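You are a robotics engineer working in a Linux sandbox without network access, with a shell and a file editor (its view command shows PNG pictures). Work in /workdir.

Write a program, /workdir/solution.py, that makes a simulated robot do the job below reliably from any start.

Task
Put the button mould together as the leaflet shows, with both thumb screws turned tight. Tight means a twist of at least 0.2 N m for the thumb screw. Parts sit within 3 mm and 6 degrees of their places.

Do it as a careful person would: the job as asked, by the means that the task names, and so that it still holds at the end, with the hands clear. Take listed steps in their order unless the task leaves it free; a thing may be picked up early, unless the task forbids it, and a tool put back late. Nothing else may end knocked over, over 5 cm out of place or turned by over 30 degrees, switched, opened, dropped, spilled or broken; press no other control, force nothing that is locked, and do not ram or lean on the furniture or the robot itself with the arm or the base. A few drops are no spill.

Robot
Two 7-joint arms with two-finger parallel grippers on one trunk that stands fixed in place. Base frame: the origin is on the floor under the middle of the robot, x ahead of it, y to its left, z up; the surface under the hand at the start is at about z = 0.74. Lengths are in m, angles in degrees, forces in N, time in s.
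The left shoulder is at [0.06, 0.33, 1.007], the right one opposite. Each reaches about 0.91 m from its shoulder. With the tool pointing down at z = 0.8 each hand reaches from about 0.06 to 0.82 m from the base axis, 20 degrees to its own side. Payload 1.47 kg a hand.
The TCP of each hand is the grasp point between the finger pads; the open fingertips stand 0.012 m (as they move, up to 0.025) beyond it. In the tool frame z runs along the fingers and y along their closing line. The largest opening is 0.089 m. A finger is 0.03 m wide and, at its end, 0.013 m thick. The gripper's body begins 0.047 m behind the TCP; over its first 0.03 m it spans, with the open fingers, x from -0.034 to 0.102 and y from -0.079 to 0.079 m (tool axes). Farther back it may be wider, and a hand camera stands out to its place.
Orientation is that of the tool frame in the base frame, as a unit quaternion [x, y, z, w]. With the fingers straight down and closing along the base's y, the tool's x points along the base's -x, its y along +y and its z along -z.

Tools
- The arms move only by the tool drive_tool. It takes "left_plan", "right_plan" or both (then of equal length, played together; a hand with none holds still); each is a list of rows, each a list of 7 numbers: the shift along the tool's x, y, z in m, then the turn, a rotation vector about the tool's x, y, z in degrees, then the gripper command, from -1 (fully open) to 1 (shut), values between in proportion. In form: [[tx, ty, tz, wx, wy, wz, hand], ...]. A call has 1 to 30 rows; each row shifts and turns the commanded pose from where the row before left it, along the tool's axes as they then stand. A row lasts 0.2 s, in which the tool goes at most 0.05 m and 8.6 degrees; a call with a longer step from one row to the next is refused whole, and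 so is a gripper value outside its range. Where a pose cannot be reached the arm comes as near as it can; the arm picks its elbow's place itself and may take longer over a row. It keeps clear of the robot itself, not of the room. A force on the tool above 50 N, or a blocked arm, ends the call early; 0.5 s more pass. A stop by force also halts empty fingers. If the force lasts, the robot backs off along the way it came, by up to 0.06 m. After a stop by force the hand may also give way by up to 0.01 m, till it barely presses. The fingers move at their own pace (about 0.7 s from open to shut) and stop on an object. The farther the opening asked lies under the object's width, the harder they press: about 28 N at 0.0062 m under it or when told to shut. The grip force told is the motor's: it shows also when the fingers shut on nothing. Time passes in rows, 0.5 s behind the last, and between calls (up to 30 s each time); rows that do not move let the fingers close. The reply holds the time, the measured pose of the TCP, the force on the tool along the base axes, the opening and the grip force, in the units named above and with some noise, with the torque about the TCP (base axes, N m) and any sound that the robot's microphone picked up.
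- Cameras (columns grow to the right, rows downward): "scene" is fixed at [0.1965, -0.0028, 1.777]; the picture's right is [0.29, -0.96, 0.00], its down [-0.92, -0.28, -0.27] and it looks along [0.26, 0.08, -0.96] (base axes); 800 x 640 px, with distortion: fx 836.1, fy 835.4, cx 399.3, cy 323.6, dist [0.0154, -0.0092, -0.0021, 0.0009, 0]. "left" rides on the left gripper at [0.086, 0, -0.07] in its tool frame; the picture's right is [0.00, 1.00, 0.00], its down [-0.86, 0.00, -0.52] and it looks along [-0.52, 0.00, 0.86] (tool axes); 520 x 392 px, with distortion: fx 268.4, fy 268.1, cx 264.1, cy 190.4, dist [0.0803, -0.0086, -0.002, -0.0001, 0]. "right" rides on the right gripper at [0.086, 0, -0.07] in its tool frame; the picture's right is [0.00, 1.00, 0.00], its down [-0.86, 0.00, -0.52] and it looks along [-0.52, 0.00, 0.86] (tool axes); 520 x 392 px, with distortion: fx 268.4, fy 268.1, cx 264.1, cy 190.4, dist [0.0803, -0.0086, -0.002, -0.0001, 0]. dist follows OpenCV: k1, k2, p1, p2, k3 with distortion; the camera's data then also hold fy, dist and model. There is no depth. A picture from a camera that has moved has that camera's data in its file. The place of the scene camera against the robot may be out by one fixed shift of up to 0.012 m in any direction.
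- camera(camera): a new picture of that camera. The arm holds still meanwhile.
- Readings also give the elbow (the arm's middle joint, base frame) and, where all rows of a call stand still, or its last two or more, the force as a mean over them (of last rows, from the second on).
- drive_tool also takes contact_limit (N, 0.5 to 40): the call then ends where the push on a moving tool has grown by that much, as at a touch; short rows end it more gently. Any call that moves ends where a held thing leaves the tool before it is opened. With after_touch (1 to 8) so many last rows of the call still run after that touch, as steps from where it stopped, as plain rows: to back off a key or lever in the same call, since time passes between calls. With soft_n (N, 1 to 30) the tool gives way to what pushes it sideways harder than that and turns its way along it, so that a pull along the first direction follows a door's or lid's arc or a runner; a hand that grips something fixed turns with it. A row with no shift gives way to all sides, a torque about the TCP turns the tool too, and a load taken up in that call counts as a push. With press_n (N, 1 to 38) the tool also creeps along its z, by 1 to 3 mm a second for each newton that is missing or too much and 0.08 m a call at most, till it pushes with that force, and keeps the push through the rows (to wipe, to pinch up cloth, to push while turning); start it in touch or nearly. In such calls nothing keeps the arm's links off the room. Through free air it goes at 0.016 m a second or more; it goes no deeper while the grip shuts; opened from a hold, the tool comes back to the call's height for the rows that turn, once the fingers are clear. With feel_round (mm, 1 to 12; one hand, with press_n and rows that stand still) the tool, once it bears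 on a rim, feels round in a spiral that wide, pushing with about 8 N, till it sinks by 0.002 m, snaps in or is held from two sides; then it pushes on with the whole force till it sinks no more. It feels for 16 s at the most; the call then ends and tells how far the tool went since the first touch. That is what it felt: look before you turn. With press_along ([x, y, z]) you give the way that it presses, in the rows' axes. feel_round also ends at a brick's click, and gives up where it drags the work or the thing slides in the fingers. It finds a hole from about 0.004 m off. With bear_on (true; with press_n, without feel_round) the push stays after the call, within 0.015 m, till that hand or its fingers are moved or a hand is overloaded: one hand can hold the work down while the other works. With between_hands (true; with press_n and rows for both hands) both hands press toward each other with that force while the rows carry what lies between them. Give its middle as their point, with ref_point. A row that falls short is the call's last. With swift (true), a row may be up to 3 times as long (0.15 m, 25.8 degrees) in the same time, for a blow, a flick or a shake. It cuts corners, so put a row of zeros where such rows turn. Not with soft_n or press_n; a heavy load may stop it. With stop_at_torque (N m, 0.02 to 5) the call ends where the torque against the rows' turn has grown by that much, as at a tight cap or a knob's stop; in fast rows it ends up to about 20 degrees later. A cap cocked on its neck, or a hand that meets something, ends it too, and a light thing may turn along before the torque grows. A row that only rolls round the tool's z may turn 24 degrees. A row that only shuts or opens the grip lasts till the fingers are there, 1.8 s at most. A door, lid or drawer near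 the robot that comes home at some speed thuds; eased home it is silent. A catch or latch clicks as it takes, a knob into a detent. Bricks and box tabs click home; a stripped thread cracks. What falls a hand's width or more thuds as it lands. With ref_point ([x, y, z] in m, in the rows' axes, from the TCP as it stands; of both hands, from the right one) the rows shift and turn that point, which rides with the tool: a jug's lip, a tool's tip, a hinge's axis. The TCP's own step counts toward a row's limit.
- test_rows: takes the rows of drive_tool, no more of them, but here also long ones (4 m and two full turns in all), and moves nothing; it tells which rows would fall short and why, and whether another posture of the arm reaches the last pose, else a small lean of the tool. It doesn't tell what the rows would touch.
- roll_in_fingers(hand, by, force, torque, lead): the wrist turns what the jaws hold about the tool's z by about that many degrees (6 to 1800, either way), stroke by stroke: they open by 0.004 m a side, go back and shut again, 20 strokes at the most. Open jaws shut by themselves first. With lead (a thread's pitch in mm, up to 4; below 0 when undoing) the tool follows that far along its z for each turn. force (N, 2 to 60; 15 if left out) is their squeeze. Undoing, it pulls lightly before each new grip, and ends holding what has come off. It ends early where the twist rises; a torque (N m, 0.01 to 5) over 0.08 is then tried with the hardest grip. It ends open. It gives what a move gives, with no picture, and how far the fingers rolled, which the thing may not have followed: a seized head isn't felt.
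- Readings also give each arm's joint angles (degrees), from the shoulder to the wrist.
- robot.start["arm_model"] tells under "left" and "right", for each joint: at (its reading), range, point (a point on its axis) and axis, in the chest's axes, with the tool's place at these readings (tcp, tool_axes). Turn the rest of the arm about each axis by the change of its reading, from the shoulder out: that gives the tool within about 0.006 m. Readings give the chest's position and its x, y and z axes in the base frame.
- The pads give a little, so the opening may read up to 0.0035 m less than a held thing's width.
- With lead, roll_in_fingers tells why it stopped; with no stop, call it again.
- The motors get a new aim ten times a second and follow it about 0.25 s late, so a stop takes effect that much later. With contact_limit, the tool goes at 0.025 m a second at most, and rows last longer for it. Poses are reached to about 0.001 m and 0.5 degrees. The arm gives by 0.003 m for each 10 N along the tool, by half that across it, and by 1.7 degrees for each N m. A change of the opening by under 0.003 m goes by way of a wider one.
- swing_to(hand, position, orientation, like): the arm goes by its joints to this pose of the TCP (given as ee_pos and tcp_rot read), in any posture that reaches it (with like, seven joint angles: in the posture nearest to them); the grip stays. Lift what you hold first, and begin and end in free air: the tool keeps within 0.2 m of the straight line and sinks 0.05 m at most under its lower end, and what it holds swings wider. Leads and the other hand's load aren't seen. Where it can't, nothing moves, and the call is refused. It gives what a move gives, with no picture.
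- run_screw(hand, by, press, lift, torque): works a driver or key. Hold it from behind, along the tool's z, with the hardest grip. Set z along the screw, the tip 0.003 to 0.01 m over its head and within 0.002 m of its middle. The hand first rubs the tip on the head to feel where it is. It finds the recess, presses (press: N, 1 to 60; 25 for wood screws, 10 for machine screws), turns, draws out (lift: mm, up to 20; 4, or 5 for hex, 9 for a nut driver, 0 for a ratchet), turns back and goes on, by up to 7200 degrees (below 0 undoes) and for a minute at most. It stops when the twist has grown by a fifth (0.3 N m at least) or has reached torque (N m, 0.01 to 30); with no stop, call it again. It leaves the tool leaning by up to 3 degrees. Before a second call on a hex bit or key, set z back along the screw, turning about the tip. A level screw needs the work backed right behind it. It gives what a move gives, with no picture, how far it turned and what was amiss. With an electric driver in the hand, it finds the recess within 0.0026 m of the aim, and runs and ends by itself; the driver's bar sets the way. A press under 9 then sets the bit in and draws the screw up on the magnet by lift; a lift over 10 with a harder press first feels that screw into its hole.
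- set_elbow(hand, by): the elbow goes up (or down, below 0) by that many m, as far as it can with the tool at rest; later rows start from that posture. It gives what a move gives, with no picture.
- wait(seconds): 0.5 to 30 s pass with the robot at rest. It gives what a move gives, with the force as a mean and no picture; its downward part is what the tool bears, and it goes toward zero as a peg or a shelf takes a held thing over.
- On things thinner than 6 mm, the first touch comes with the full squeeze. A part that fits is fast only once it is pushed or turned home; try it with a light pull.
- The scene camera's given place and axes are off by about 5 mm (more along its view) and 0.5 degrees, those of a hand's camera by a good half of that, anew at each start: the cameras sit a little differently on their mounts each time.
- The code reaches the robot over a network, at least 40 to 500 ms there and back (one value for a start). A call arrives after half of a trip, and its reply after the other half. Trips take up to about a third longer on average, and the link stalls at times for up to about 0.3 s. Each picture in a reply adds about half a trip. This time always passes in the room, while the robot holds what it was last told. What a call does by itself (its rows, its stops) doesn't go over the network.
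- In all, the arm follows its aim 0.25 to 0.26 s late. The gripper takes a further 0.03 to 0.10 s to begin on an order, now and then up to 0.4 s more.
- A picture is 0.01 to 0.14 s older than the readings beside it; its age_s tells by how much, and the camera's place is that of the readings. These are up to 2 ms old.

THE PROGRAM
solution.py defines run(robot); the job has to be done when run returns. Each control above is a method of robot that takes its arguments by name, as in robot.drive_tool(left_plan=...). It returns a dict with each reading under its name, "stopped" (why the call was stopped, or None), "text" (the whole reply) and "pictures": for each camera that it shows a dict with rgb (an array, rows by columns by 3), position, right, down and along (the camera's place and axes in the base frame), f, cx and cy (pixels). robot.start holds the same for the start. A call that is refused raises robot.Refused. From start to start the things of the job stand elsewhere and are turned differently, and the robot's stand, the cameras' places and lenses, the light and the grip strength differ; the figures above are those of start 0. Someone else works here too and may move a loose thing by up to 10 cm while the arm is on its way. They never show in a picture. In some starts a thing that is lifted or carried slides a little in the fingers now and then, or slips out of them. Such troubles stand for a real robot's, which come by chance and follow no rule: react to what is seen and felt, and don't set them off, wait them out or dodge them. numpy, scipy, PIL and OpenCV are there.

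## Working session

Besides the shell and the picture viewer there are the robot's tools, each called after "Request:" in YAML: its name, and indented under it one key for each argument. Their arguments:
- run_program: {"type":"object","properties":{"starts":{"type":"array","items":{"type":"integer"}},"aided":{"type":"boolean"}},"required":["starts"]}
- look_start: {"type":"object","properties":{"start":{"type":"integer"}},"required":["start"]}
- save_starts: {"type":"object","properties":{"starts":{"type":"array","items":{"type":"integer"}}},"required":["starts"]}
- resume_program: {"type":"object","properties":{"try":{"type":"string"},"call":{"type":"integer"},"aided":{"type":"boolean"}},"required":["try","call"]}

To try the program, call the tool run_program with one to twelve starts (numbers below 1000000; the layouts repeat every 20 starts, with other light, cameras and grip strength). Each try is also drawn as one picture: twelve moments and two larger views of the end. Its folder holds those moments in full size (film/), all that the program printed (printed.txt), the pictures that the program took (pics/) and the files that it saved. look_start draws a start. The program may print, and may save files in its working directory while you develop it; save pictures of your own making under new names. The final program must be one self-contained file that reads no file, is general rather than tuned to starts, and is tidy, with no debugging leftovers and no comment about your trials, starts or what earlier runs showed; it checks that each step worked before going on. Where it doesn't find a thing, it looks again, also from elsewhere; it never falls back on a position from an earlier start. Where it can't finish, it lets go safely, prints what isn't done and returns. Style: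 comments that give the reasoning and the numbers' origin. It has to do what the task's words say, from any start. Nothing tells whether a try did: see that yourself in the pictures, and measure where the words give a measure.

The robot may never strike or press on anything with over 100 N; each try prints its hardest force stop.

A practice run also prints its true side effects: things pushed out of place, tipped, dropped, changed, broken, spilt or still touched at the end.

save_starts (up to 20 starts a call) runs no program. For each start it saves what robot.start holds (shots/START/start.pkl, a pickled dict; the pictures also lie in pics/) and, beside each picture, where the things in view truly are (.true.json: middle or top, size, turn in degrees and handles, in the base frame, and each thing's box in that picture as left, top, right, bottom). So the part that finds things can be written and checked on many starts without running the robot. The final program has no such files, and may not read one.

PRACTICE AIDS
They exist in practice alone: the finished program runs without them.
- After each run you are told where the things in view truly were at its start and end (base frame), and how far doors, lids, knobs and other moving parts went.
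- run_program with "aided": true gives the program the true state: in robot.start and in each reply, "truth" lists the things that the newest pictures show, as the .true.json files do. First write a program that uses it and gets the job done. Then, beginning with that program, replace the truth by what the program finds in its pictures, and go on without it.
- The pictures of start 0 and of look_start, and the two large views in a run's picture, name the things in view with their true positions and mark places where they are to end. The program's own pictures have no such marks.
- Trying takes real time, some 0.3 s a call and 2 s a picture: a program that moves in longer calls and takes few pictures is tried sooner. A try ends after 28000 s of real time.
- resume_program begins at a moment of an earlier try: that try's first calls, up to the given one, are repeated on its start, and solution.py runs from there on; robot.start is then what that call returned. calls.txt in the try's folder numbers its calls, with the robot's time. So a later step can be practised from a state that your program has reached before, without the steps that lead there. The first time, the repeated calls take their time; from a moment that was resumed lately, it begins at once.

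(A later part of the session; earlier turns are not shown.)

```bash
cd /workdir && cat src/f_view* src/g_find*
```

```text
# ---------------------------------------------------------------- pictures

def ramp(value, low, high):
    return np.clip((value - low) / (high - low), 0, 1)


def paint(mask, points, value):
    cv2.fillConvexPoly(mask, cv2.convexHull(np.clip(points, -4000, 4000).round().astype(np.int32)), value)


class View:
    """A hand camera's picture.

    It is placed by the hand's own readings, not by the place that comes with it: for the right
    arm the two differ by 1.5 mm, more than a hole forgives.
    """

    def __init__(self, arm, picture, other):
        self.arm, self.tool, self.lens = arm, arm.pose, picture
        self.rgb = picture["rgb"].astype(np.float32)
        self.clear = np.ones(self.rgb.shape[:2], np.uint8)      # where no hand or arm is in the way
        knuckles = [[(-PAD, .012 * side, -.085), (PAD, .07 * side, -.045)] for side in (-1, 1)]
        for box in [*hand_boxes(arm.opening, arm.opening)[2:], *np.array(knuckles)]:
            paint(self.clear, self.project(carry(self.tool, corners_of([box]))), 0)
        self.clear[-12:] = 0                                    # the gripper's body
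        cube = np.array([*product((-1, 1), repeat=3)])
        centres, radii = other.balls(other.joints[None])
        self.clear &= 1 - self.shadow([*(centres[0, :, None] + radii[:, None, None] * cube),
                                       *(carry(other.pose, corners_of([box])) for box in hand_boxes(0, WIDEST))])
        self.clear = cv2.erode(self.clear, np.ones((7, 7)))
        self.cues = self.colour_cues()

    def tone(self, thing):
        """An image in which the thing is brighter than all around it, if there is one.

        A spring's coils are full of edges and its outline is lost in its shadow, but it is bluer
        than anything else.
        """
        if thing is SPRING:
            return 80 * np.log((self.rgb[..., 2] + 6) / (self.rgb[..., 1] + 6))
        return self.rgb[..., 0] if isinstance(thing, Block) else None

    def colour_cues(self):
        """Maps from 0 to 1 of each material.

        In logs of red and of blue over green, the mat reads (-0.72, -0.4), grey (0.05, -0.1),
        copper (0.58, -0.67), brass (0.3, -0.9) and the springs (-0.36, 0.37); the light and the
        camera move these by up to 0.1. Brightness is taken against the mat's.
        """
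        red, green, blue = np.moveaxis(np.log(cv2.GaussianBlur(self.rgb, (0, 0), .7) + 6), -1, 0)
        warm, cool = red - green, blue - green
        mat = self.clear & (warm <= np.percentile(warm[self.clear > 0], 15))
        bright = green - np.median(green[mat > 0])
        plain = np.minimum(ramp(cool, .15, 0), ramp(warm - cool, .65, .45))
        return {"mat": np.minimum(ramp(warm, -.3, -.42), plain),
                "pale": np.minimum(ramp(bright, -.5, .05), ramp(warm, -.22, -.05)),
                "copper": ramp(warm - cool, .45, .75),
                "blue": ramp(cool, 0, .18),
                "black": np.minimum(plain, np.maximum(   # a screw's end faces mirror the mat
                    np.minimum(ramp(warm, -.4, -.15), ramp(bright, .25, -.15)), ramp(bright, -.7, -1.1)))}

    def place(self, mount=None):
        return self.tool @ self.arm.camera @ nudge(self.arm.mount if mount is None else mount)

    def project(self, points, mount=None):
        """Pixels (column, row) of points in the base frame; OpenCV's lens model."""
        place = self.place(mount)
        x, y, z = np.moveaxis((points - place[:3, 3]) @ place[:3, :3], -1, 0)
        x, y = x / np.maximum(z, 1e-4), y / np.maximum(z, 1e-4)
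        k1, k2, p1, p2, k3 = self.lens["dist"]
        r2 = np.minimum(x * x + y * y, 2.5)             # beyond the picture's corners it would fold
        radial = 1 + r2 * (k1 + r2 * (k2 + r2 * k3))
        xy, xx, yy = np.clip(x * y, -2, 2), np.minimum(x * x, 2), np.minimum(y * y, 2)
        return np.stack([self.lens["f"] * (x * radial + 2 * p1 * xy + p2 * (r2 + 2 * xx)) + self.lens["cx"],
                         self.lens["fy"] * (y * radial + 2 * p2 * xy + p1 * (r2 + 2 * yy)) + self.lens["cy"]],
                        -1)

    def sample(self, image, pixels):
        """An image's values at pixels in a two-dimensional array; 0 outside the picture."""
        return cv2.remap(image.astype(np.float32), np.clip(pixels, -9, 999).astype(np.float32), None,
                         cv2.INTER_LINEAR)

    def sees(self, points):
        return self.sample(self.clear, self.project(points)[None])[0] > .99

    def shadow(self, shapes):
        """A mask of where these convex clouds of points stand in the picture."""
        mask = np.zeros_like(self.clear)
        for points in shapes:
            if (carry(inverse(self.place()), points)[:, 2] > .02).all():
                paint(mask, self.project(points), 1)
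        return mask


# ---------------------------------------------------------------- finding things roughly

class Chart:
    """One cue on a level plane, put together from several views. Rows run along x, columns along y."""

    def __init__(self, views, cue, height, window, step, hidden=()):
        self.step = step
        xs, ys = (np.arange(a, b, step) for a, b in zip(*window))
        self.grid = np.stack(np.meshgrid(xs, ys, [BENCH + height], indexing="ij"), -1)[:, :, 0]
        total, seen, self.most = np.zeros((3, len(xs), len(ys)), np.float32)
        for view in views:
            pixels = view.project(self.grid)
            # Steep views count most: in them a tall thing covers little but its own place.
            steep = unit(view.place()[:3, 3] - self.grid)[..., 2]
            weight = view.sample(view.clear > view.shadow(hidden), pixels) * (steep > .45) * steep ** 6
            values = view.sample(view.cues[cue], pixels)
            if cue == "copper":         # a flat top may glare white; the other views then decide
                weight *= view.sample(view.rgb[..., 1] < .8 * view.rgb[..., 1].max(), pixels)
            total += weight * values
            seen += weight
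            self.most = np.maximum(self.most, values * (weight > 0))
        self.values = total / np.maximum(seen, 1e-6)

    def match(self, pattern, reach, angles, count):
        """The best places of a pattern, a function of x and y in its own frame: (score, pose)."""
        ticks = self.step * np.arange(-int(reach / self.step), int(reach / self.step) + 1)
        x, y = np.meshgrid(ticks, ticks, indexing="ij")
        best, turned = np.full(self.values.shape, -9.), np.zeros(self.values.shape)
        for angle in angles:
            c, s = np.cos(np.radians(angle)), np.sin(np.radians(angle))
            score = cv2.filter2D(self.values, -1, pattern(c * x + s * y, c * y - s * x).astype(np.float32),
                                 borderType=cv2.BORDER_CONSTANT)
            turned[score > best] = angle
            best = np.maximum(best, score)
        found = []
        for _ in range(count):
            peak = np.unravel_index(best.argmax(), best.shape)
            found.append((best[peak], shift(self.grid[peak]) @ turn(Z, turned[peak])))
            best[np.linalg.norm(self.grid - self.grid[peak], axis=2) < max(.018, reach / 2)] = -9
        return found


def share(region):
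    return region / max(region.sum(), 1)


def block_pattern(block):
    """Scores 1 for a pale face with dark holes and a dark margin."""
    def pattern(x, y):
        beyond = np.maximum(abs(x) - block.half[0], abs(y) - block.half[1])
        holes = np.any([np.hypot(x - a, y - b) < radius for a, b, radius in block.holes], axis=0)
        weight = min(.5, 6 * holes.sum() / (beyond < 0).sum())
        return (share((beyond < 0) & ~holes) - weight * share(holes)
                - (1 - weight) * share((beyond > 0) & (beyond < .012)))
    return pattern


def leaflet_pattern(x, y):
    """The lowest 3 cm of the leaflet, with bare mat before and beside it."""
    sheet = (x > 0) & (x < .03) & (abs(y) < LEAFLET_HALF)
    before = (x < 0) & (x > -.02) & (abs(y) < LEAFLET_HALF)
    beside = (x > 0) & (x < .02) & (abs(y) > LEAFLET_HALF) & (abs(y) < LEAFLET_HALF + .04)
    return share(sheet) - .8 * share(before) - .2 * share(beside)


def standing_pattern(kind):
    def pattern(x, y):
        beyond = np.hypot(x, y) - kind.radius(kind.face)
        return share(beyond < 0) - .7 * share((beyond > .002) & (beyond < .008))
    return pattern


def lying_pattern(kind):
    def pattern(x, y):
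        beyond = np.maximum(abs(y) - kind.radius(x + kind.length / 2), abs(x) - kind.length / 2)
        return share(beyond < 0) - share((beyond > .002) & (beyond < .008))
    return pattern


def lying_pose(kind, middle):
    """The pose of a part that lies with its middle at this place and its top toward the place's x.

    It rests on its widest ring and, if it is top-heavy like a screw, on its foot.
    """
    widest = max(kind.profile, key=lambda ring: ring[1])
    rise = np.arctan2(widest[1] - kind.radius(.001), widest[0]) if kind is SCREW else 0
    axis = np.cos(rise) * middle[:3, 0] + np.sin(rise) * Z
    level = BENCH + widest[1] * np.cos(rise) + (kind.length / 2 - widest[0]) * np.sin(rise)
    return along(np.append(middle[:2, 3], level) - kind.length / 2 * axis, axis)


# ---------------------------------------------------------------- measuring by edges

def circle(count):
    """Points on a unit circle, and its tangents there."""
    angles = np.linspace(0, 2 * np.pi, count, endpoint=False)
    points = np.column_stack([np.cos(angles), np.sin(angles), 0 * angles])
    return points, np.cross(Z, points)


def block_outline(block, rim):
    """Points on the edges of a block's face, and tangents that have the face on their right."""
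    points, tangents = [], []
    for x, y, radius in block.holes:
        ring, tangent = circle(int(12 + 1500 * radius))
        points.append((x, y, 0) + radius * ring)
        tangents.append(tangent)
    corners = np.array([(1, 1, 0), (1, -1, 0), (-1, -1, 0), (-1, 1, 0), (1, 1, 0)]) * (*block.half, 0)
    for a, b in zip(corners, corners[1:]) if rim else ():
        points.append(np.linspace(a, b, int(np.linalg.norm(b - a) / .005))[1:-1])
        tangents.append(np.tile(unit(b - a), (len(points[-1]), 1)))
    return np.vstack(points), np.vstack(tangents)


def part_shapes(kind, pose):
    """A part as a row of convex pieces."""
    hoops = carry(pose, rings(kind, 24))
    return [np.vstack(pair) for pair in zip(hoops, hoops[1:])]


def part_outline(kind, pose, view, floor):
    """Points on a round part's outline above the floor, and tangents that have it on their right."""
    eye = carry(inverse(pose), view.place()[None, :3, 3])[0]
    heights = np.arange(.0015, kind.length - .001, .002)
    radii = kind.radius(heights)
    slopes = (kind.radius(heights + .0005) - kind.radius(heights - .0005)) / .001
    grazing = (radii + slopes * (eye[2] - heights)) / np.hypot(*eye[:2])    # cosine of the flank's angle
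    flank = (abs(slopes) < .6) & (abs(grazing) < .95)
    points, tangents, faces = [], [], []
    for side in (-1, 1):
        angles = np.arctan2(eye[1], eye[0]) + side * np.arccos(grazing[flank])
        outward = np.column_stack([np.cos(angles), np.sin(angles), 0 * angles])
        points.append(radii[flank, None] * outward + heights[flank, None] * Z)
        tangents.append(slopes[flank, None] * outward + Z)
        faces.append(np.zeros(len(angles), bool))
    for height in kind.rims:
        ring, tangent = circle(int(16 + 1800 * kind.radius(height)))
        points.append(kind.radius(height) * ring + height * Z)
        tangents.append(tangent)
        # The rim of an end that faces the camera shows all round.
        faces.append(np.full(len(ring), kind is not SPRING and height == kind.face and eye[2] > height + .01))
    points, tangents, faces = map(np.concatenate, (points, tangents, faces))
    placed = carry(pose, points)
    pixels, normals = across(view, placed, tangents @ pose[:3, :3].T)
    beside = view.sample(view.shadow(part_shapes(kind, pose)), pixels + 1.6 * np.array([normals, -normals]))
    keep = (faces | (beside.min(0) < .5)) & (placed[:, 2] > floor)
    tangents[beside[0] < beside[1]] *= -1
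    return points[keep], tangents[keep]


def across(view, points, tangents):
    """The pixels of points on an edge, and the unit directions across it in the picture."""
    pixels = view.project(points)
    way = unit(view.project(points + 1e-4 * tangents) - pixels + 1e-9)
    return pixels, np.column_stack([-way[:, 1], way[:, 0]])


def edges_near(view, pixels, normals, reach, tone):
    """How far along each normal the strongest edge lies, to a fraction of a pixel; and if one does.

    The tone must grow along the normal; without one, any change of colour counts.
    """
    steps = np.arange(-reach - 2, reach + 2.01, .25)
    lines = view.sample(view.rgb if tone is None else tone, pixels[:, None] + steps[:, None] * normals[:, None])
    slopes = 4 * gaussian_filter1d(lines, 3, axis=1, order=1)[:, 7:-7]
    if tone is None:
        slopes, lines = np.linalg.norm(slopes, axis=2) / np.sqrt(3), lines.mean(2)
    steps = steps[7:-7]
    before, middle, after = slopes[:, :-2], slopes[:, 1:-1], slopes[:, 2:]
    peaks = np.where((middle >= before) & (middle > after), middle, 0)
    pick = np.arange(len(pixels)), (peaks * np.exp(-.7 * (steps[1:-1] / reach) ** 2)).argmax(1)
    bend = np.minimum(before[pick] - 2 * middle[pick] + after[pick], -1e-6)
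    offsets = steps[1:-1][pick[1]] + .25 * np.clip(.5 * (before[pick] - after[pick]) / bend, -1, 1)
    return offsets, peaks[pick] > 1.2 + .02 * abs(lines).mean(1)      # the grain stays under this


SLIDE, SLIDE_AND_TURN, STAND_FREE = np.eye(6)[:2], np.eye(6)[[0, 1, 5]], np.eye(6)[[0, 1, 2, 5]]


def fit(views, thing, pose, freedoms, doubt, floor=0., calibrate=False):
    """Moves a thing's pose until its edges lie on those in the pictures.

    `freedoms` are rows of shifts and turns in the base's axes, and `doubt` is how far off the
    pose may be. With `calibrate`, the camera's place on the hand is fitted too. Gives the pose and
    the share of its edges that were found within a pixel.
    """
    flat, arm = isinstance(thing, Block), views[0].arm
    middle = shift(pose[:3, 3] + (0 if flat else thing.length / 2 * pose[:3, 2]))
    count, first = len(freedoms), pose

    def moved(x):
        return middle @ nudge(x[:count] @ freedoms) @ inverse(middle) @ first

    def marks(pose, doubt):
        for view in views:
            points, tangents = (block_outline(thing, not calibrate) if flat
                                else part_outline(thing, pose, view, floor))
            seen = view.sees(carry(pose, points)) if len(points) else []
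            if np.sum(seen) > 8:
                pixels, normals = across(view, carry(pose, points[seen]), tangents[seen] @ pose[:3, :3].T)
                reach = max(1.5, doubt * view.lens["f"] / np.linalg.norm(view.place()[:3, 3] - middle[:3, 3]))
                tone = view.tone(thing)
                offsets, found = edges_near(view, pixels, normals, reach, tone)
                if tone is not None and found.any():    # a bright thing blooms by up to a pixel all round
                    offsets -= np.clip(np.median(offsets[found]), -1, 1)
                yield view, points[seen], pixels + offsets[:, None] * normals, normals, found, offsets, reach

    def misfit(x, marked):
        errors = [((view.project(carry(moved(x), points), x[count:] if calibrate else None) - edges)
                   * normals).sum(1)[found] / max(.3, reach / 4)
                  for view, points, edges, normals, found, _, reach in marked]
        return np.concatenate([*errors, x / .01])       # what the edges leave open stays as it was

    x = np.zeros(count + 6 * calibrate)
    if calibrate:
        x[count:] = arm.mount
    for share_of_doubt in (1, .6, .35, .2, .1):
        x = least_squares(misfit, x, args=([*marks(moved(x), doubt * share_of_doubt)],), loss="cauchy",
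                          x_scale=1e-3, max_nfev=12).x
        if calibrate:
            arm.mount = x[count:]
    hits = [found & (abs(offsets) < 1) for *_, found, offsets, _ in marks(moved(x), 0)]
    return moved(x), np.concatenate(hits).mean() if hits else 0.


# ---------------------------------------------------------------- finding the things

REACHABLE = ((.1, -.62), (.98, .68))    # the corners of what both hands can reach


def steepest(views, point, count=3):
    """The views that show a point most nearly from above."""
    showing = [view for view in views if view.sees(point[None])[0]]
    return sorted(showing, key=lambda view: -unit(view.place()[:3, 3] - point)[2])[:count]


def brightness(views, points):
    return np.mean([view.sample(view.rgb[..., 0], view.project(points)[None])[0] for view in views], 0)


def find_limits(room, views):
    """Finds the leaflet and the mat's ends: the bench's edge, the wall and the next workplace."""
    chart = Chart(views, "mat", 0, REACHABLE, .003)
    mat, xs, ys = chart.most > .5, chart.grid[:, 0, 0], chart.grid[0, :, 1]
    rows = mat.mean(1) > .2
    front = xs[rows.argmax()]
    columns = mat[(xs > front + .03) & (xs < front + .35)].mean(0) > .6
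    if not (rows.any() and columns.any()):
        return False
    room.front, room.neighbour, room.wall = front, ys[columns].min(), ys[columns].max()
    chart = Chart(views, "pale", 0, room.window, .004)
    (score, pose), = chart.match(leaflet_pattern, LEAFLET_HALF + .05, range(-40, 41), 1)
    note("limits", room.front, room.neighbour, room.wall, pose[:2, 3], score)  # DEV
    room.leaflet = pose if score > .6 else None
    return score > .6


def find_block(room, views, block):
    """Puts a block into the room, if the views show it."""
    room.blocks.pop(block, None)
    chart = Chart(views, "pale", block.top, room.window, .002, room.shapes(parts=False))
    best, most = None, .6
    for _, guess in chart.match(block_pattern(block), np.hypot(*block.half) + .012,
                                range(0, 360 if block is RACK else 180, 4), 3):
        above = steepest(views, guess[:3, 3], 1)
        if above and room.floor_at(guess[:3, 3]) == BENCH:
            # With its height left free, the fit forgives a camera that is not yet calibrated.
            pose, score = fit(above, block, guess, STAND_FREE, .008)
            if score > most and abs(pose[2, 3] - guess[2, 3]) < .012:
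                best, most = shift((guess[2, 3] - pose[2, 3]) * Z) @ pose, score
    if best is None:
        return
    above = steepest(views, best[:3, 3], 2)
    if block in (BASE, PLATE):          # their ends differ only by the pin's hole, which shows dark
        (x, y), = PIN_HOLES
        hole, opposite = brightness(above[:1], carry(best, np.array([(x, y, 0), (-x, -y, 0)])))
        best = best @ turn(Z, 180 * (hole > opposite))
    room.blocks[block], _ = fit(above, block, best, SLIDE_AND_TURN, .003)


def measure(room, views, part, doubt):
    """The part as the views show it near where it is thought to be."""
    pose, score = fit(views, part.kind, part.pose, SLIDE if part.stands else SLIDE_AND_TURN, doubt,
                      room.floor_at(np.array([part.at(0), part.at(part.kind.length)])).min() + .001)
    return Part(part.kind, pose, score)


def guesses(room, views, kind, standing, window):
    """Parts that the colours suggest, standing or lying on the bench."""
    height = kind.face if standing else kind.width / 2
    hidden = [shape for shape in room.shapes() if not BENCH < shape[:, 2].max() < BENCH + height]
    chart = Chart(views, kind.cue, height, window, .002, hidden)
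    if standing:
        places = chart.match(standing_pattern(kind), .024, [0], kind.count + 5)
    else:
        places = chart.match(lying_pattern(kind), kind.length / 2 + .012, range(0, 360, 8), kind.count + 5)
    places = [place for score, place in places if score > .2 and room.floor_at(place[:3, 3]) == BENCH]
    if standing:
        return [Part(kind, shift((*place[:2, 3], BENCH))) for place in places]
    flips = (0, 45, 90, 135) if kind is SPRING else (0, 180)    # from above, a lying spring is a square
    return [Part(kind, lying_pose(kind, place @ turn(Z, flip))) for place in places for flip in flips]


def homes(room, kind):
    """The pillars come in their rack, and the pin in its block."""
    block, places = {PILLAR: (RACK, RACK_PLACES), PIN: (STAND, ((0, 0),))}.get(kind, (None, ()))
    return [Part(kind, room.blocks[block] @ shift((*place, -block.top))) for place in places
            if block in room.blocks]
```

```bash
cd /workdir && cat src/h_stray* src/i_hands* src/j_survey*
```

```text
def overlap(a, b):
    along_a, along_b = (np.linspace(part.at(.004), part.at(part.kind.length - .004), 12) for part in (a, b))
    return np.linalg.norm(along_a[:, None] - along_b, axis=2).min() < .008


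def find_parts(room, views, window, close=False):
    """Replaces what is known of the loose parts in a window by what the views show.

    True parts show 0.7 or more of their edges and chance fits up to 0.5; a pale pillar in its pale
    rack shows 0.5 or more, and its empty hole up to 0.35.
    """
    def inside(part):
        return (window[0] < part.middle[:2]).all() and (part.middle[:2] < window[1]).all()

    room.loose = [part for part in room.loose if not inside(part)]
    for kind in KINDS:
        # A spring looks much the same standing or lying, so both are weighed at once. A slim part
        # often leans on something, which the search for strays allows for.
        ways = {SPRING: [(True, False)], SCREW: [(False,)]}.get(kind, [(), (True,), (False,)])
        for stances in ways[:1] if close and kind in (PIN, PILLAR) else ways:
            if not room.missing(kind):
                break
            parts = [part for standing in stances for part in guesses(room, views, kind, standing, window)]
            parts = [measure(room, above, part, .004) for part in (parts if stances else homes(room, kind))
                     if inside(part) and (above := steepest(views, part.middle))]
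            note(kind.name, stances, [(np.round(p.middle[:2] * 1000).tolist(), round(float(p.score), 2)) for p in parts])  # DEV
            for part in sorted(parts, key=lambda part: -part.score):
                if (part.score > (.6 if stances else .42) and room.missing(kind)
                        and not any(overlap(part, other) for other in room.loose)):
                    room.loose.append(part)
        while close and room.missing(kind) and (part := find_stray(room, views, kind, np.mean(window, 0))):
            room.loose.append(part)


# ---------------------------------------------------------------- finding a stray
# A part that slips may end on top of a block or leaning on one, in any direction.

def clearance(room, kind, middles, axes, samples=12):
    """For each of many poses, how high a part's underside is over the bench and the blocks."""
    heights = np.linspace(.001, kind.length, samples)
    under = unit(axes * axes[:, 2:] - Z + 1e-9)
    points = (middles[:, None] + (heights - kind.length / 2)[:, None] * axes[:, None]
              + kind.radius(heights)[:, None] * under[:, None])
    return (points[..., 2] - room.floor_at(points)).min(1)


def settled(room, part):
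    """The part in the lowest pose near by in which it rests on the bench or the blocks, if there is one.

    That tells its height and slope better than pictures taken from above.
    """
    axes = np.array([(part.pose @ turn(Y, pitch))[:3, 2] for pitch in np.arange(-8, 8.1, .25)])
    if part.stands:
        axes = np.array([np.sign(part.pose[2, 2]) * Z])
    gaps = clearance(room, part.kind, np.tile(part.middle, (len(axes), 1)), axes, 80)
    best = gaps.argmax()
    if abs(gaps[best]) > .004 or (abs(axes[best] @ part.pose[:3, 2]) < np.cos(np.radians(7.5))):
        return part
    return Part(part.kind, along(part.middle - gaps[best] * Z - part.kind.length / 2 * axes[best], axes[best]))


def traces(room, view, kind):
    """An image of what hints at a part of this kind, blank where a known thing is.

    For most kinds that is their colour. A pillar mirrors whatever is round it, but its flanks and
    its reflections all run along it: its image holds the direction of the edges, as complex numbers
    with the angle doubled.
    """
    free = view.clear > view.shadow([carry(part.pose, skin(part.kind)) for part in room.loose + room.fitted])
    if kind is not PILLAR:
        return gaussian_filter(view.cues[kind.cue] * free, 1)
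    (x0, y0), (x1, y1) = room.window
    mat = np.array([*product(np.linspace(x0 + .012, x1, 30), np.linspace(y0, y1, 30), [BENCH])])
    mat = view.shadow([mat[carry(inverse(view.place()), mat)[:, 2] > .03]])
    faces = view.shadow([carry(pose, np.array([*product((-1, 1), (-1, 1), [0])]) * (*block.half, 0))
                         for block, pose in room.blocks.items()])
    plain = binary_erosion(mat > view.shadow(room.shapes(parts=False))) | binary_erosion(faces)
    logs = np.log(view.rgb + 6)
    slopes = (cv2.Sobel(logs, -1, 1, 0) + 1j * cv2.Sobel(logs, -1, 0, 1)) / 8
    edges = (slopes ** 2).mean(2) / ((abs(slopes) ** 2).mean(2) + .02 ** 2)     # smudges stay under 0.02
    return gaussian_filter(edges * binary_erosion(plain & free, np.ones((5, 5))), 1.2)


def likeness(view, image, kind, middles, axes):
    """For each of many poses, how well a part there explains a view's traces."""
    shares = np.linspace(.04, .96, 10)
    radii = kind.radius(shares * kind.length)
    foot, top = (view.project(middles + k * kind.length * axes) @ (1, 1j) for k in (-.5, .5))
    normals = 1j * np.exp(1j * np.angle(top - foot))
    scale = view.lens["f"] / carry(inverse(view.place()), middles)[:, 2]
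    image = np.pad(image, 1)

    def beside(offsets):
        pixels = foot[:, None] + shares * (top - foot)[:, None] + (normals * scale)[:, None] * offsets + 1.5 + 1.5j
        return image[pixels.imag.clip(0, len(image) - 1).astype(int),
                     pixels.real.clip(0, len(image[0]) - 1).astype(int)].mean(1)

    if kind is PILLAR:      # both flanks must show
        return np.sqrt(np.prod([(beside(side * radii) / normals ** 2).real.clip(0) for side in (-1, 1)], 0))
    return np.mean([beside(.6 * side * radii) - beside(side * (radii + .003)) for side in (-1, 1)], 0)


def by_its_grooves(views, part):
    """A pillar turned and slid so that its two grooves lie on dark rings in the pictures."""
    heights = np.arange(-.012, PILLAR.length + .012, .00025)
    found = []
    for pose in (part.pose, along(part.at(PILLAR.length), -part.pose[:3, 2])):
        darkness = 0
        for view in views:
            eye = carry(inverse(pose), view.place()[None, :3, 3])[0]
            facing = np.array([carry(turn(Z, angle), unit(eye * (1, 1, 0))[None]) for angle in range(-40, 41, 10)])
            lines = view.sample(view.rgb[..., 1], view.project(carry(pose, .006 * facing + heights[:, None] * Z)))
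            darkness += gaussian_filter1d(np.log(lines + 6).mean(0), 3, order=2)
        slides = np.arange(-.009, .009, .00025)
        both = np.min([np.interp(groove + slides, heights, darkness) for groove in GROOVES], 0)
        found.append((both.max(), pose @ shift(slides[both.argmax()] * Z)))
    note("grooves", [round(1000 * float(f[0]), 1) for f in found])  # DEV
    return Part(PILLAR, max(found, key=lambda pair: pair[0])[1])


def find_stray(room, views, kind, spot):
    """The part that the views show best within 0.12 of a spot, or None.

    Poses are drawn at random and let down on what is under them; the best are improved step by step.
    """
    images, dice = [traces(room, view, kind) for view in views], np.random.default_rng(0)

    def scores(middles, axes):
        return np.mean([likeness(view, image, kind, middles, axes) for view, image in zip(views, images)], 0)

    # A pose is found from about 4 mm and 6 degrees off, so this many draws hit each a few times.
    count = 200000
    middles = np.append(spot, BENCH) + dice.uniform(-.12, .12, (count, 3)) * (1, 1, 0)
    axes = dice.normal(size=(count, 3))
    axes[:, 2] *= dice.choice((0, .7, 50), count, p=(.35, .55, .1))     # lying, leaning, standing
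    axes = unit(axes)
    middles[:, 2] -= clearance(room, kind, middles, axes)
    best = np.argsort(-scores(middles, axes))[:400]
    middles, axes = middles[best], axes[best]
    for spread in (.004, .003, .003, .002, .002, .001, .001, .0005):
        slide, swivel = dice.normal(0, spread, (2, 30, *middles.shape)) * (np.arange(30) > 0)[:, None, None]
        middles, axes = (middles + slide).reshape(-1, 3), unit(axes + 20 * swivel).reshape(-1, 3)
        afloat = (abs(clearance(room, kind, middles, axes)) - .001).clip(0, .02)
        worth = (scores(middles, axes) - 10 * afloat).reshape(30, -1)
        best = worth.argmax(0) * len(best) + np.arange(len(best))
        middles, axes, worth = middles[best], axes[best], worth.max(0)
    found = []
    for _ in range(4):
        best = worth.argmax()
        parts = [Part(kind, along(middles[best] - kind.length / 2 * axis, axis)) for axis in (axes[best], -axes[best])]
        if kind is PILLAR:
            parts = [settled(room, by_its_grooves(views, settled(room, parts[0])))]
            parts = [measure(room, views, part, .002) for part in parts]
        else:
            parts = [Part(kind, *fit(views, kind, part.pose, np.eye(6), .004, BENCH)) for part in parts]
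        found += [(worth[best] + part.score, worth[best], part) for part in parts]
        worth[(np.linalg.norm(middles - middles[best], axis=1) < .03) & (abs(axes @ axes[best]) > .95)] = -9
    note("stray", kind.name, [(round(float(w), 2), round(float(p.score), 2), np.round(p.middle * 1000).tolist(), round(lean_of(p.pose))) for _, w, p in found])  # DEV
    total, _, part = max(found, key=lambda triple: triple[0])
    return part if total > .92 else None


# ---------------------------------------------------------------- moving about

class Hands:
    """Both arms, moved only along ways that the room allows."""

    def __init__(self, robot):
        self.robot = robot
        readings = dict(robot.start)
        self.left, self.right = self.arms = [Arm(robot, readings, side) for side in ("left", "right")]
        self.room = Room(self.arms)

    def other(self, arm):
        return self.right if arm is self.left else self.left

    def by_nearness(self, point):
        return sorted(self.arms, key=lambda arm: apart(arm.points[0], point))

    def busy_first(self):
        return sorted(self.arms, key=lambda arm: -abs(arm.joints - arm.resting).max())

    def look(self, arm):
        return View(arm, self.robot.camera(camera=arm.side)["pictures"][arm.side], self.other(arm))

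    def swing(self, arm, joints, goal, halvings=3):
        """One swing. The robot may refuse a long one that it takes in pieces."""
        try:
            stopped = arm.swing(joints, goal)
        except self.robot.Refused as refusal:
            if not halvings:
                raise Trouble(f"the {arm.side} arm refused a swing: {refusal}") from None
            half = (arm.joints + joints) / 2
            self.swing(arm, half, arm.forward(half[None])[0][0], halvings - 1)
            return self.swing(arm, joints, goal, halvings - 1)
        if stopped:
            raise Trouble(f"a swing of the {arm.side} arm was stopped: {stopped}")

    def travel(self, arm, joints, goal):
        """Swings to a posture; tells whether there was a free way."""
        route = self.room.route(arm, joints)
        if route is not None:
            for via in route[:-1]:
                self.swing(arm, via, arm.forward(via[None])[0][0])
            self.swing(arm, joints, goal)
        return route is not None

    def go(self, reach):
        """Goes to the top of a reach. One hand works at a time, while the other rests."""
        self.rest(self.other(reach.arm))
        reach.arm.tried.append(reach.joints)
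        if not self.travel(reach.arm, reach.joints, reach.high):
            raise Trouble(f"the {reach.arm.side} arm has no free way")

    def go_to_any(self, arm, poses):
        """Goes to the handiest of these poses; tells whether there was one."""
        poses, outline = np.array(poses), corners_of(hand_boxes(arm.opening, arm.opening))
        found = self.room.stances(arm, poses, poses, outline, arm.joints)[:4]
        if found:
            self.rest(self.other(arm))
        return any(self.travel(arm, joints, poses[k]) for _, k, joints in found)

    def rest(self, arm):
        if abs(arm.joints - arm.resting).max() > .02:
            if not self.travel(arm, arm.resting, arm.forward(arm.resting[None])[0][0]):
                raise Trouble(f"the {arm.side} arm has no free way back")
            arm.resting = arm.joints

    def make_room(self):
        """Draws both hands back to their own sides, above all that may stand on the bench."""
        height = BENCH + LEAFLET_HEIGHT + .06
        for arm in self.arms:
            if arm.pose[2, 3] < height - .03:
                arm.rise(height - .02 - arm.pose[2, 3])
                arm.resting = arm.joints
        for arm, spot in ((self.right, (.33, -.42, height)), (self.left, (.3, .3, height))):
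            if not self.go_to_any(arm, [shift(spot) @ turn(Z, 180) @ DOWN]):
                raise Trouble(f"the {arm.side} arm cannot be drawn back")
            arm.resting = arm.joints

    def look_down(self, arm, x, y, height):
        """A picture from straight above a point, or None if the hand cannot get there."""
        for yaws in ((180,), (150, 210), (120, 240, 90, 270, 0)):
            cameras = [shift((x, y, BENCH + height)) @ turn(Z, yaw) @ DOWN @ turn(Z, 90) for yaw in yaws]
            if self.go_to_any(arm, np.array(cameras) @ inverse(arm.camera)):
                return self.look(arm)
        return None


# ---------------------------------------------------------------- taking stock

class Survey(Hands):
    """Fills the room with what the hand cameras show."""

    HEIGHT = .43                # of the camera over the bench: the fingers then clear the leaflet

    def views_from(self, spots):
        """Pictures from high above these spots, each by the hand on its side."""
        views = []
        for arm in self.busy_first():
            own = [spot for spot in spots if self.by_nearness(spot)[0] is arm]
            while own:
                own.sort(key=lambda spot: -apart(spot, arm.pose[:3, 3]))
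                views.append(self.look_down(arm, *own.pop(), self.HEIGHT))
        return [view for view in views if view]

    def views_round(self, arm, point, height=.15, yaws=(90, 180, 270)):
        """Close pictures of a point from as many of three sides as the hand can get to."""
        views, above = [], shift((*point[:2], BENCH + height))
        for yaw in yaws:
            if any(self.go_to_any(arm, [above @ turn(Z, yaw + more) @ DOWN]) for more in (0, 20, -20, 40, -40)):
                views.append(self.look(arm))
        return views

    def close_views(self, point):
        """Close pictures of a point from at least two sides, by whichever hand can take them."""
        for height, arm in product((.16, .22, .33), self.by_nearness(point)):
            if arm.aim < WIDEST:
                arm.fingers(WIDEST)
            if len(views := self.views_round(arm, point, height)) > 1:
                return views
        raise Trouble("neither hand gets near enough for a close look")

    def explore(self):
        """Finds the bench's limits and the base, and calibrates both cameras on it."""
        room, views = self.room, []
        self.make_room()
        for spots in (product((.38, .64), (.2, -.2)), product((.3, .5, .7), (.3, .03, -.25))):
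            views += self.views_from([*spots])
            if find_limits(room, views):
                find_block(room, views, BASE)
                if BASE in room.blocks:
                    break
        else:
            raise Trouble("the bench with the mould's base was not found")
        close = [view for arm in self.busy_first()
                 for view in self.calibrate(arm, [view for view in views if view.arm is arm])]
        room.blocks[BASE], score = fit(close, BASE, room.blocks[BASE], SLIDE_AND_TURN, .002)
        note("base", room.blocks[BASE][:3, 3] * 1000, score)  # DEV
        if score < .7:
            raise Trouble("the two cameras do not agree on the base's place")

    def calibrate(self, arm, far):
        """Looks at the base from three sides, which tells the camera's error from the base's place."""
        rough, close = self.room.blocks[BASE], []
        for height, yaws in ((.15, (90, 180, 270)), (.19, (225, 135, 45))):
            close += self.views_round(arm, rough[:3, 3], height, yaws)
            arm.mount = np.zeros(6)
            base, score = fit(close + far, BASE, rough, SLIDE_AND_TURN, .008, calibrate=True)
            note("calibrated", arm.side, len(close), score, arm.mount * 1000)  # DEV
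            if score > .8 and len(close) > 2:
                self.room.blocks[BASE] = base
                return close
        raise Trouble(f"the {arm.side} camera could not be calibrated on the base")

    def take_stock(self):
        """Finds all loose things afresh, from more places while any is missing."""
        room, views = self.room, []
        y = room.blocks[BASE][1, 3]
        for behind, beside in (((.08, .33), (.34, .09, -.22)), ((.05, .2, .45), (.38, .21, -.06, -.36))):
            views += self.views_from([(room.front + a, y + b) for a, b in product(behind, beside)])
            for block in (RACK, STAND) if room.plate_is_on else (PLATE, RACK, STAND):
                find_block(room, views, block)
            if PLATE in room.blocks and not len(room.rest):
                room.rest = carry(room.blocks[PLATE], REST)
            find_parts(room, views, room.window)
            # Which way a fallen part lies shows only from near by.
            for part in [part for part in room.loose if not part.stands and part.kind is not SCREW]:
                find_parts(room, self.close_views(part.middle), (part.middle[:2] - .06, part.middle[:2] + .06))
            note("stock", {b.name: np.round(p[:2, 3] * 1000).tolist() for b, p in room.blocks.items()}, [room.missing(k) for k in KINDS])  # DEV
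            if PLATE in room.blocks and not any(map(room.missing, KINDS)):
                return
```

```bash
cd /workdir && cat src/k_job*; cat tmp/t44.py dev_drops.py
```

```text
# ---------------------------------------------------------------- carrying

class Carrier(Survey):
    """Takes things up and leaves them, by sight and by touch."""

    failures = 0                # how often the present step has failed

    def plan(self, thing, sources, targets, holds, cloud):
        """The two ends of a carry: for the nearer hand if it can do it and has not failed twice."""
        for arm in self.by_nearness(sources[0, :3, 3])[::-1 if self.failures == 2 else 1]:
            if found := plan_carry(self.room, thing, sources, targets, holds, cloud, arm):
                note("plan", thing.name, arm.side, [(round(180 - lean_of(r.low)), round(float(r.cost), 1), round(r.opening * 1000)) for r in found])  # DEV
                return found
        return None

    def plan_part(self, part, targets, cloud, tilts=SLANTS):
        sources, holds = ((spun(part.pose), standing_holds(part.kind)) if part.stands
                          else (part.pose[None], lying_holds(part, tilts)))
        return self.plan(part.kind, sources, targets, [*holds], cloud)

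    def check(self, arm, thing, pose, doubt):
        """A thing's pose as the hand now sees it. It may have been moved since it was found."""
        view = self.look(arm)
        if thing is PLATE:
            seen, score = fit([view], PLATE, pose, SLIDE_AND_TURN, doubt)
        else:
            part = measure(self.room, [view], Part(thing, pose), doubt)
            seen, score = part.pose, part.score
        note("check", thing.name, pose[:3, 3] * 1000, (seen - pose)[:3, 3] * 1000, round(score, 2))  # DEV
        if score < .45 or apart(seen[:3, 3], pose[:3, 3]) > 2.5 * doubt:
            raise Trouble(f"the {thing.name} is not seen where it was")
        return seen

    def approach(self, thing, reach, fixed=False):
        """Brings the open fingers round a thing, looking twice on the way. Gives its pose.

        A `fixed` thing's place is known better than a picture tells it.
        """
        arm, pose = reach.arm, reach.thing
        arm.fingers(reach.opening)
        self.go(reach)
        top = carry(pose, skin(thing))[:, 2].max()
        tips = carry(reach.low, corners_of(hand_boxes(reach.opening, reach.opening)))[:, 2].min()
        over = shift((top + .008 - tips) * Z)
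        pose = pose if fixed else self.check(arm, thing, pose, .004)
        arm.line(over @ pose @ reach.hold)
        pose = pose if fixed else self.check(arm, thing, pose, .003)
        if apart((pose @ reach.hold)[:3, 3], arm.pose[:3, 3]) > .002:
            arm.line(over @ pose @ reach.hold)
        if arm.line(pose @ reach.hold, .01, contact_limit=8) and (arm.pose - pose @ reach.hold)[2, 3] > .003:
            raise Trouble(f"the fingers met something on their way round the {thing.name}")
        return pose

    def feel_grip(self, arm, thing):
        if not arm.holds(thing):
            raise Trouble(f"the fingers stand {arm.opening * 1000:.0f} mm apart and do not hold the {thing.name}")

    def lower(self, thing, reach, goal, depth):
        """Lowers a held thing until it is down, with the tool at the goal. Tells whether it got there.

        On the way it has to enter a hole of that depth, or go over a pillar of that height; where
        it lands on the rim, it feels for the way in. It may have slid down the fingers by as much
        as they hold of it, 38 mm at most, and is then down before the tool is.
        """
        arm = reach.arm
        self.go(reach)
        for radius in (3, 6):
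            arm.line(shift((depth + .04) * Z) @ goal)
            self.feel_grip(arm, thing)
            self.look(arm)  # DEV
            arm.line(shift(-.002 * Z) @ goal, .01, contact_limit=5)
            touch = arm.pose[2, 3] - goal[2, 3]
            note("left over", (arm.pose - goal)[:3, 3] * 1000)  # DEV
            if depth and touch > .004 and arm.holds(thing):
                # 3 N: a harder push turns a slim part in the fingers.
                arm.drive([np.zeros(6)] * 2, press_n=3, feel_round=radius, press_along=(-arm.pose[2, :3]).tolist())
                note("left over", (arm.pose - goal)[:3, 3] * 1000)  # DEV
            self.feel_grip(arm, thing)
            # The shallowest hole is 20 mm deep, and on its rim a part stops 18 mm short.
            short = min(touch, arm.pose[2, 3] - goal[2, 3])
            if not depth or short < .016 or touch - short > .015:
                return True
        # A pillar that has slid far stops as if on the rim; but there it would have found the hole.
        return thing is PILLAR and short < thing.length - thing.tips

    def release(self, reach):
        """Opens no wider than the neighbours allow, and draws the fingers off slowly."""
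        arm = reach.arm
        arm.fingers(reach.opening)
        arm.load = NOTHING
        arm.rise(.02, .007)
        view = self.look(arm)
        arm.rise(reach.high[2, 3] - arm.pose[2, 3])
        return view

    def move(self, thing, take, leave, depth=0.):
        """Carries a thing from one reach to the other. Gives a close picture of where it was left."""
        arm = take.arm
        pose = self.approach(thing, take)
        arm.fingers(0)
        self.feel_grip(arm, thing)
        # The fingers centre the thing between them; the rest of the hand's error stays in the hold.
        origin = arm.pose
        error = inverse(pose @ take.hold) @ origin
        hold = take.hold @ shift(error[:3, 3] * (1, 0, 1)) @ turn(Y, np.degrees(error[0, 2]))
        note("hold", thing.name, np.round(hold, 5).tolist())  # DEV
        self.look(arm)  # DEV
        arm.load = carry(inverse(hold), skin(thing)[::20])
        sunk = 0. if thing is PLATE else max(0., round(self.room.floor_at(pose[:3, 3]) - pose[2, 3], 3))
        arm.rise(sunk + .01, .01)
        inject(self, thing, take, leave, depth)  # DEV
        arm.rise(take.high[2, 3] - arm.pose[2, 3])
        self.look(arm)  # DEV
        if self.lower(thing, leave, leave.thing @ hold, depth):
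            return self.release(leave)
        # It does not sit in the fingers as thought. Put back as it was taken, it can be taken anew.
        short = arm.pose[2, 3] - (leave.thing @ hold)[2, 3]
        arm.rise(leave.high[2, 3] - arm.pose[2, 3], .02)
        self.lower(thing, take, origin, sunk)
        self.release(take)
        raise Trouble(f"the {thing.name} stopped {short * 1000:.0f} mm short of its seat")

    def let_go(self):
        """Sets down whatever is still held, and brings the hands up empty and open."""
        for arm in self.busy_first():
            if len(arm.load) and arm.opening > .004:
                arm.rise(BENCH + .02 - arm.pose[2, 3], .02, contact_limit=4)
            arm.load = NOTHING
            if arm.pose[2, 3] < SAFE + .03:
                arm.fingers(max(arm.opening + .008, arm.aim) if arm.aim == 0 else arm.aim)
                arm.rise(SAFE + .04 - arm.pose[2, 3], .015)
            arm.fingers(WIDEST)


# ---------------------------------------------------------------- the job

TOLERANCE, TILT_TOLERANCE = .003, 6     # from the task
TIGHT, TWIST = .2, .35                  # N m: what the task calls tight, and what is asked for


def depth_of(thing):
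    """How far over its seat a thing is when it first meets the mould."""
    pillars = PILLAR.length + PILLAR.seat
    return {SPRING: pillars, PLATE: pillars - SPRING.length, SCREW: PLATE_SEAT}.get(thing, .02)


class Job(Carrier):
    """The leaflet's steps."""

    def seen_at(self, views, thing, seat):
        """Where in or on its seat these views show a thing, if they do."""
        freedoms = np.eye(6) if thing is PLATE else np.eye(6)[:3] if len(views) > 1 else np.eye(6)[2:3]
        floor = self.room.floor_at(seat[:3, 3]) + .001
        pose, score = max((fit(views, thing, shift(share * depth_of(thing) * Z) @ seat, freedoms, .004, floor)
                           for share in (0, .33, .67, 1)), key=lambda found: found[1])
        note("seat", thing.name, len(views), (pose - seat)[:3, 3] * 1000, round(lean_of(pose), 1), round(score, 2))  # DEV
        return pose if score > (.4 if thing is PLATE else .55) else None     # the cores hide much of the plate

    def is_home(self, pose, seat):
        return (pose is not None and np.linalg.norm((pose - seat)[:3, 3]) < TOLERANCE
                and lean_of(pose) < TILT_TOLERANCE)

    def inspect(self, thing, seat, view=None):
        """Tells whether a thing sits in its seat, and notes it if it is there but not home."""
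        pose = self.seen_at([view], thing, seat) if view else None
        if not self.is_home(pose, seat):
            pose = self.seen_at(self.close_views(seat[:3, 3]), thing, seat)
        home = self.is_home(pose, seat)
        if pose is not None and thing is PLATE:
            self.room.blocks[PLATE], self.room.plate_is_on = seat if home else pose, home
        elif pose is not None:
            (self.room.fitted if home else self.room.loose).append(Part(thing, seat if home else pose))
        return home

    def plan_fit(self, part, seat, cloud):
        """A carry to the seat. A slanting grip may have to let go early, with the part well guided."""
        for early in (0,) if part.stands or part.kind is SCREW else (0, .4 * depth_of(part.kind)):
            if found := self.plan_part(part, spun(shift(early * Z) @ seat), cloud):
                return found
        return None

    def move_aside(self, part, seat, later):
        """Puts a part where one grip will suit both it and its seat, with `later` standing about."""
        kind, cloud = part.kind, self.room.cloud(part)
        # A lying part is stood up if it can stand, and else laid down with its top to the robot.
        yaws = [None] * (part.stands or kind is not SCREW) + [180, 135, 225, 90, 270] * (not part.stands)
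        for grip in SCREW_GRIPS if kind is SCREW and not part.stands else (kind,):
            taken = Part(grip, part.pose)
            steep = (66, 81, 96, 111) if grip is kind else (81, 89, 97, 111)    # the head is in the way at 66
            if not self.plan_part(taken, part.pose[None], cloud, SLANTS + steep):
                continue
            for spot, yaw in product(self.room.free_spots(np.vstack([cloud, later])), yaws):
                moved = Part(kind, shift(spot) if yaw is None else lying_pose(kind, shift(spot) @ turn(Z, yaw)))
                found = (self.plan_part(taken, spun(moved.pose), cloud) if yaw is None
                         else self.plan_part(taken, moved.pose[None], cloud, steep))
                if found and self.plan_fit(moved, seat, later):
                    view = self.move(grip, *found)
                    part.pose = measure(self.room, [view], moved, .006).pose
                    return True
        return False

    def clear_the_way(self):
        """Moves aside a screw that the finished mould would shut in."""
        room = self.room
        seat = room.blocks[BASE] @ shift((*SCREW_HOLES[0], THREAD_ENTRY))
        for screw in [part for part in room.loose if part.kind is SCREW]:
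            later = room.cloud(screw, finished=True)
            if not self.plan_fit(screw, seat, later):
                self.move_aside(screw, seat, later)

    def fit_part(self, kind, hole):
        room = self.room
        # A screw is first stood in its hole; it reaches its seat by turning.
        seat = room.blocks[BASE] @ shift((*hole, THREAD_ENTRY if kind is SCREW else kind.seat))
        if room.missing(kind) and self.inspect(kind, seat):     # it may have dropped into place
            return
        parts = sorted((part for part in room.loose if part.kind is kind),
                       key=lambda part: (part.stands, apart(part.middle, seat[:3, 3])))
        for aside, part in product((False, True), parts):
            if not aside or self.move_aside(part, seat, room.cloud(part)):
                if found := self.plan_fit(part, seat, room.cloud(part)):
                    break
        else:
            raise Trouble(f"no {kind.name} is within reach" if parts else f"no {kind.name} was found")
        take, leave = found
        view = self.move(kind, take, leave, depth_of(kind) - (leave.thing - seat)[2, 3])
        room.loose.remove(part)
        if not self.inspect(kind, seat, view):
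            raise Trouble(f"the {kind.name} is not seen in its seat")

    def fit_plate(self):
        room = self.room
        seat = room.blocks[BASE] @ shift(PLATE_SEAT * Z)
        if PLATE not in room.blocks and self.inspect(PLATE, seat):
            return
        if PLATE not in room.blocks:
            raise Trouble("the stripper plate was not found")
        # The fingertips take the eye 10 mm over the face.
        holds = [(0, shift((.01 + tip_of(PLATE.width)) * Z) @ turn(Z, yaw) @ DOWN) for yaw in (0, 180)]
        found = self.plan(PLATE, room.blocks[PLATE][None], seat[None], holds, room.cloud(PLATE))
        if not found:
            raise Trouble("the stripper plate is not within reach")
        view = self.move(PLATE, *found, depth_of(PLATE))
        del room.blocks[PLATE]
        if not self.inspect(PLATE, seat, view):
            raise Trouble("the stripper plate is not seen in its seat")

    def tighten(self, hole):
        """Turns a screw until the wrist feels the twist asked for."""
        room, seat = self.room, self.room.seat(SCREW, hole)
        screw = min(room.fitted, key=lambda part: apart(part.middle, seat[:3, 3]))
        _, hold = next(standing_holds(SCREW))
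        for arm in self.busy_first():
            if reach := best_reach(room, arm, SCREW, spun(screw.pose), hold, room.cloud(screw), arm.joints,
                                   (.007,), .06):
                break
        else:
            raise Trouble("a thumb screw is not within reach")
        self.approach(SCREW, reach, fixed=True)
        for _ in range(4):      # a call turns about 1000 degrees, and its 8 mm of thread take 2300
            reply = arm.call("roll_in_fingers", hand=arm.side, by=1440, lead=1000 * PITCH, torque=TWIST)
            screw.pose[2, 3] = max(seat[2, 3], screw.pose[2, 3] - PITCH * reply.get("fingers rolled", 0) / 360)
            if stopped := reply["stopped"]:
                break
        self.release(reach)
        slipped = re.search(r"(\d+\.\d+) N m", stopped or "")
        if not ("rose to the torque" in (stopped or "") or slipped and float(slipped[1]) > 1.25 * TIGHT):
            raise Trouble(f"a thumb screw does not come tight: {stopped or 'it turns on and on'}")
        screw.pose = seat

    def look_over(self):
        """Checks from three sides that the plate and both screws are down in their places."""
        room = self.room
        views = self.close_views(room.blocks[BASE][:3, 3])
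        for thing, seat in ((PLATE, room.blocks[PLATE]), *((SCREW, room.seat(SCREW, hole)) for hole in SCREW_HOLES)):
            if not self.is_home(self.seen_at(views, thing, seat), seat):
                raise Trouble(f"the {thing.name} is not seen down in its place")

    def steps(self):
        """What is to be done, in order: (name, method, arguments)."""
        yield "finding the base", self.explore, ()
        yield "freeing the screws", self.clear_the_way, ()
        for kind in KINDS:
            if kind is SCREW:
                yield "fitting the stripper plate", self.fit_plate, ()
            # The far seats come first, while no part stands in front of them.
            for number, hole in enumerate(SEATS[kind][::-1], 1):
                yield f"fitting {kind.name} {number}", self.fit_part, (kind, hole)
        # The second screw presses the plate down further, so the first is then tried again.
        for number, name in ((0, "tightening screw 1"), (1, "tightening screw 2"), (0, "trying screw 1 again")):
            yield name, self.tighten, (SCREW_HOLES[::-1][number],)
        yield "the final check", self.look_over, ()

    def assemble(self):
        """Works through the steps, trying each up to five times. Gives those that are not done."""
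        todo, stale = [*self.steps()], False
        while todo and self.failures < 5:
            name, step, arguments = todo[0]
            try:
                if self.failures:
                    self.let_go()
                if stale and step != self.explore:
                    self.take_stock()
                step(*arguments)
                todo, self.failures, stale = todo[1:], 0, step == self.explore
                self.left.tried, self.right.tried = [], []
            except Trouble as trouble:
                print(f"While {name}: {trouble}.")
                note("TROUBLE", trouble)  # DEV
                self.failures, stale = self.failures + 1, True
        return [name for name, _, _ in todo]


def run(robot):
    job = Job(robot)
    undone = job.assemble()
    try:
        job.let_go()
        for arm in job.busy_first():
            job.rest(arm)
    except Trouble as trouble:
        print(f"While drawing the hands back: {trouble}.")
    print(f"Not done: {', '.join(undone)}." if undone else "The mould is assembled and both screws are tight.")
import sys; sys.path.insert(0,'/workdir')
from dev_drops import *
import built, time
N=[]; built.note=lambda *a: N.append(a)
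def prepared(c):
    T=[o for v in c.views for o in v.truth or [] if NAMES.get(o['name']) is c.kind]
    return np.array([o['centre'] for o in T]),[o['tilt'] for o in T]
out=[]
for c in cases(only=sys.argv[2:]):
    if (apart(c.centre,c.origin[:3,3])<.005 and c.tilt<5) or len(c.views)<4: continue
    c.room.loose=[p for p in c.room.loose if (p.stands and np.linalg.norm(p.middle-c.centre)>.01) or p.kind is not c.kind]
    T,tilts=prepared(c); V=c.views[1:]; line=f'{c.name} {c.kind.name[-3:]} {c.tilt}:'
    for it in range(5):
        N.clear(); p=find_stray(c.room,V,c.kind,c.centre[:2]+(.02,-.02))
        w,s,m,l=max(N[-1][2],key=lambda r:r[0]+r[1]); d=np.linalg.norm(T-np.array(m)/1000,axis=1); k=d.argmin()
        g=[n[1] for n in N if n[0]=='grooves']; g=g[N[-1][2].index((w,s,m,l))] if g else ''
        line+=f" [{'' if p else 'no '}{w}+{s} d{d[k]*1000:.0f}{'*' if np.linalg.norm(T[k]-c.centre)<.003 else ''} {l}/{tilts[k]} {g}]"
        if not p: break
        c.room.loose.append(p)
        if np.linalg.norm(p.middle-c.centre)<.01: out.append((c.name,[p.pose],[p.score]))
    print(line,flush=True)
pickle.dump(out,open(sys.argv[1],'wb'))
from dev_world import *
KN={k.name:k for k in KINDS}; BN={b.name:b for b in (BASE,PLATE,RACK,STAND)}
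def cases(prefix='016',kinds=None,only=None):
    for run in sorted(r for r in os.listdir('runs') if r.startswith(prefix) and os.path.exists(f'runs/{r}/drops.pkl')):
        if only and run.split('start')[1] not in only: continue
        arms,V=calibrated(run)
        for i,d in enumerate(pickle.load(open(f'runs/{run}/drops.pkl','rb'))):
            kind=KN[d['kind']]
            if kinds and kind not in kinds: continue
            room=Room(list(arms.values())); room.front,room.wall,room.neighbour,room.leaflet=d['lim']; room.rest=d['rest']
            room.blocks={BN[n]:p for n,p in d['blocks'].items()}; room.loose=[Part(KN[n],p) for n,p in d['loose']]; room.fitted=[Part(KN[n],p) for n,p in d['fitted']]
            yield types.SimpleNamespace(name=f"{run.split('start')[1]}.{i}",kind=kind,room=room,views=[v for v in V if d['first']<=v.n<=d['last']],centre=np.array(d['truth']['centre']),tilt=d['truth']['tilt'],yaw=d['truth']['yaw'],origin=d['origin'])
```

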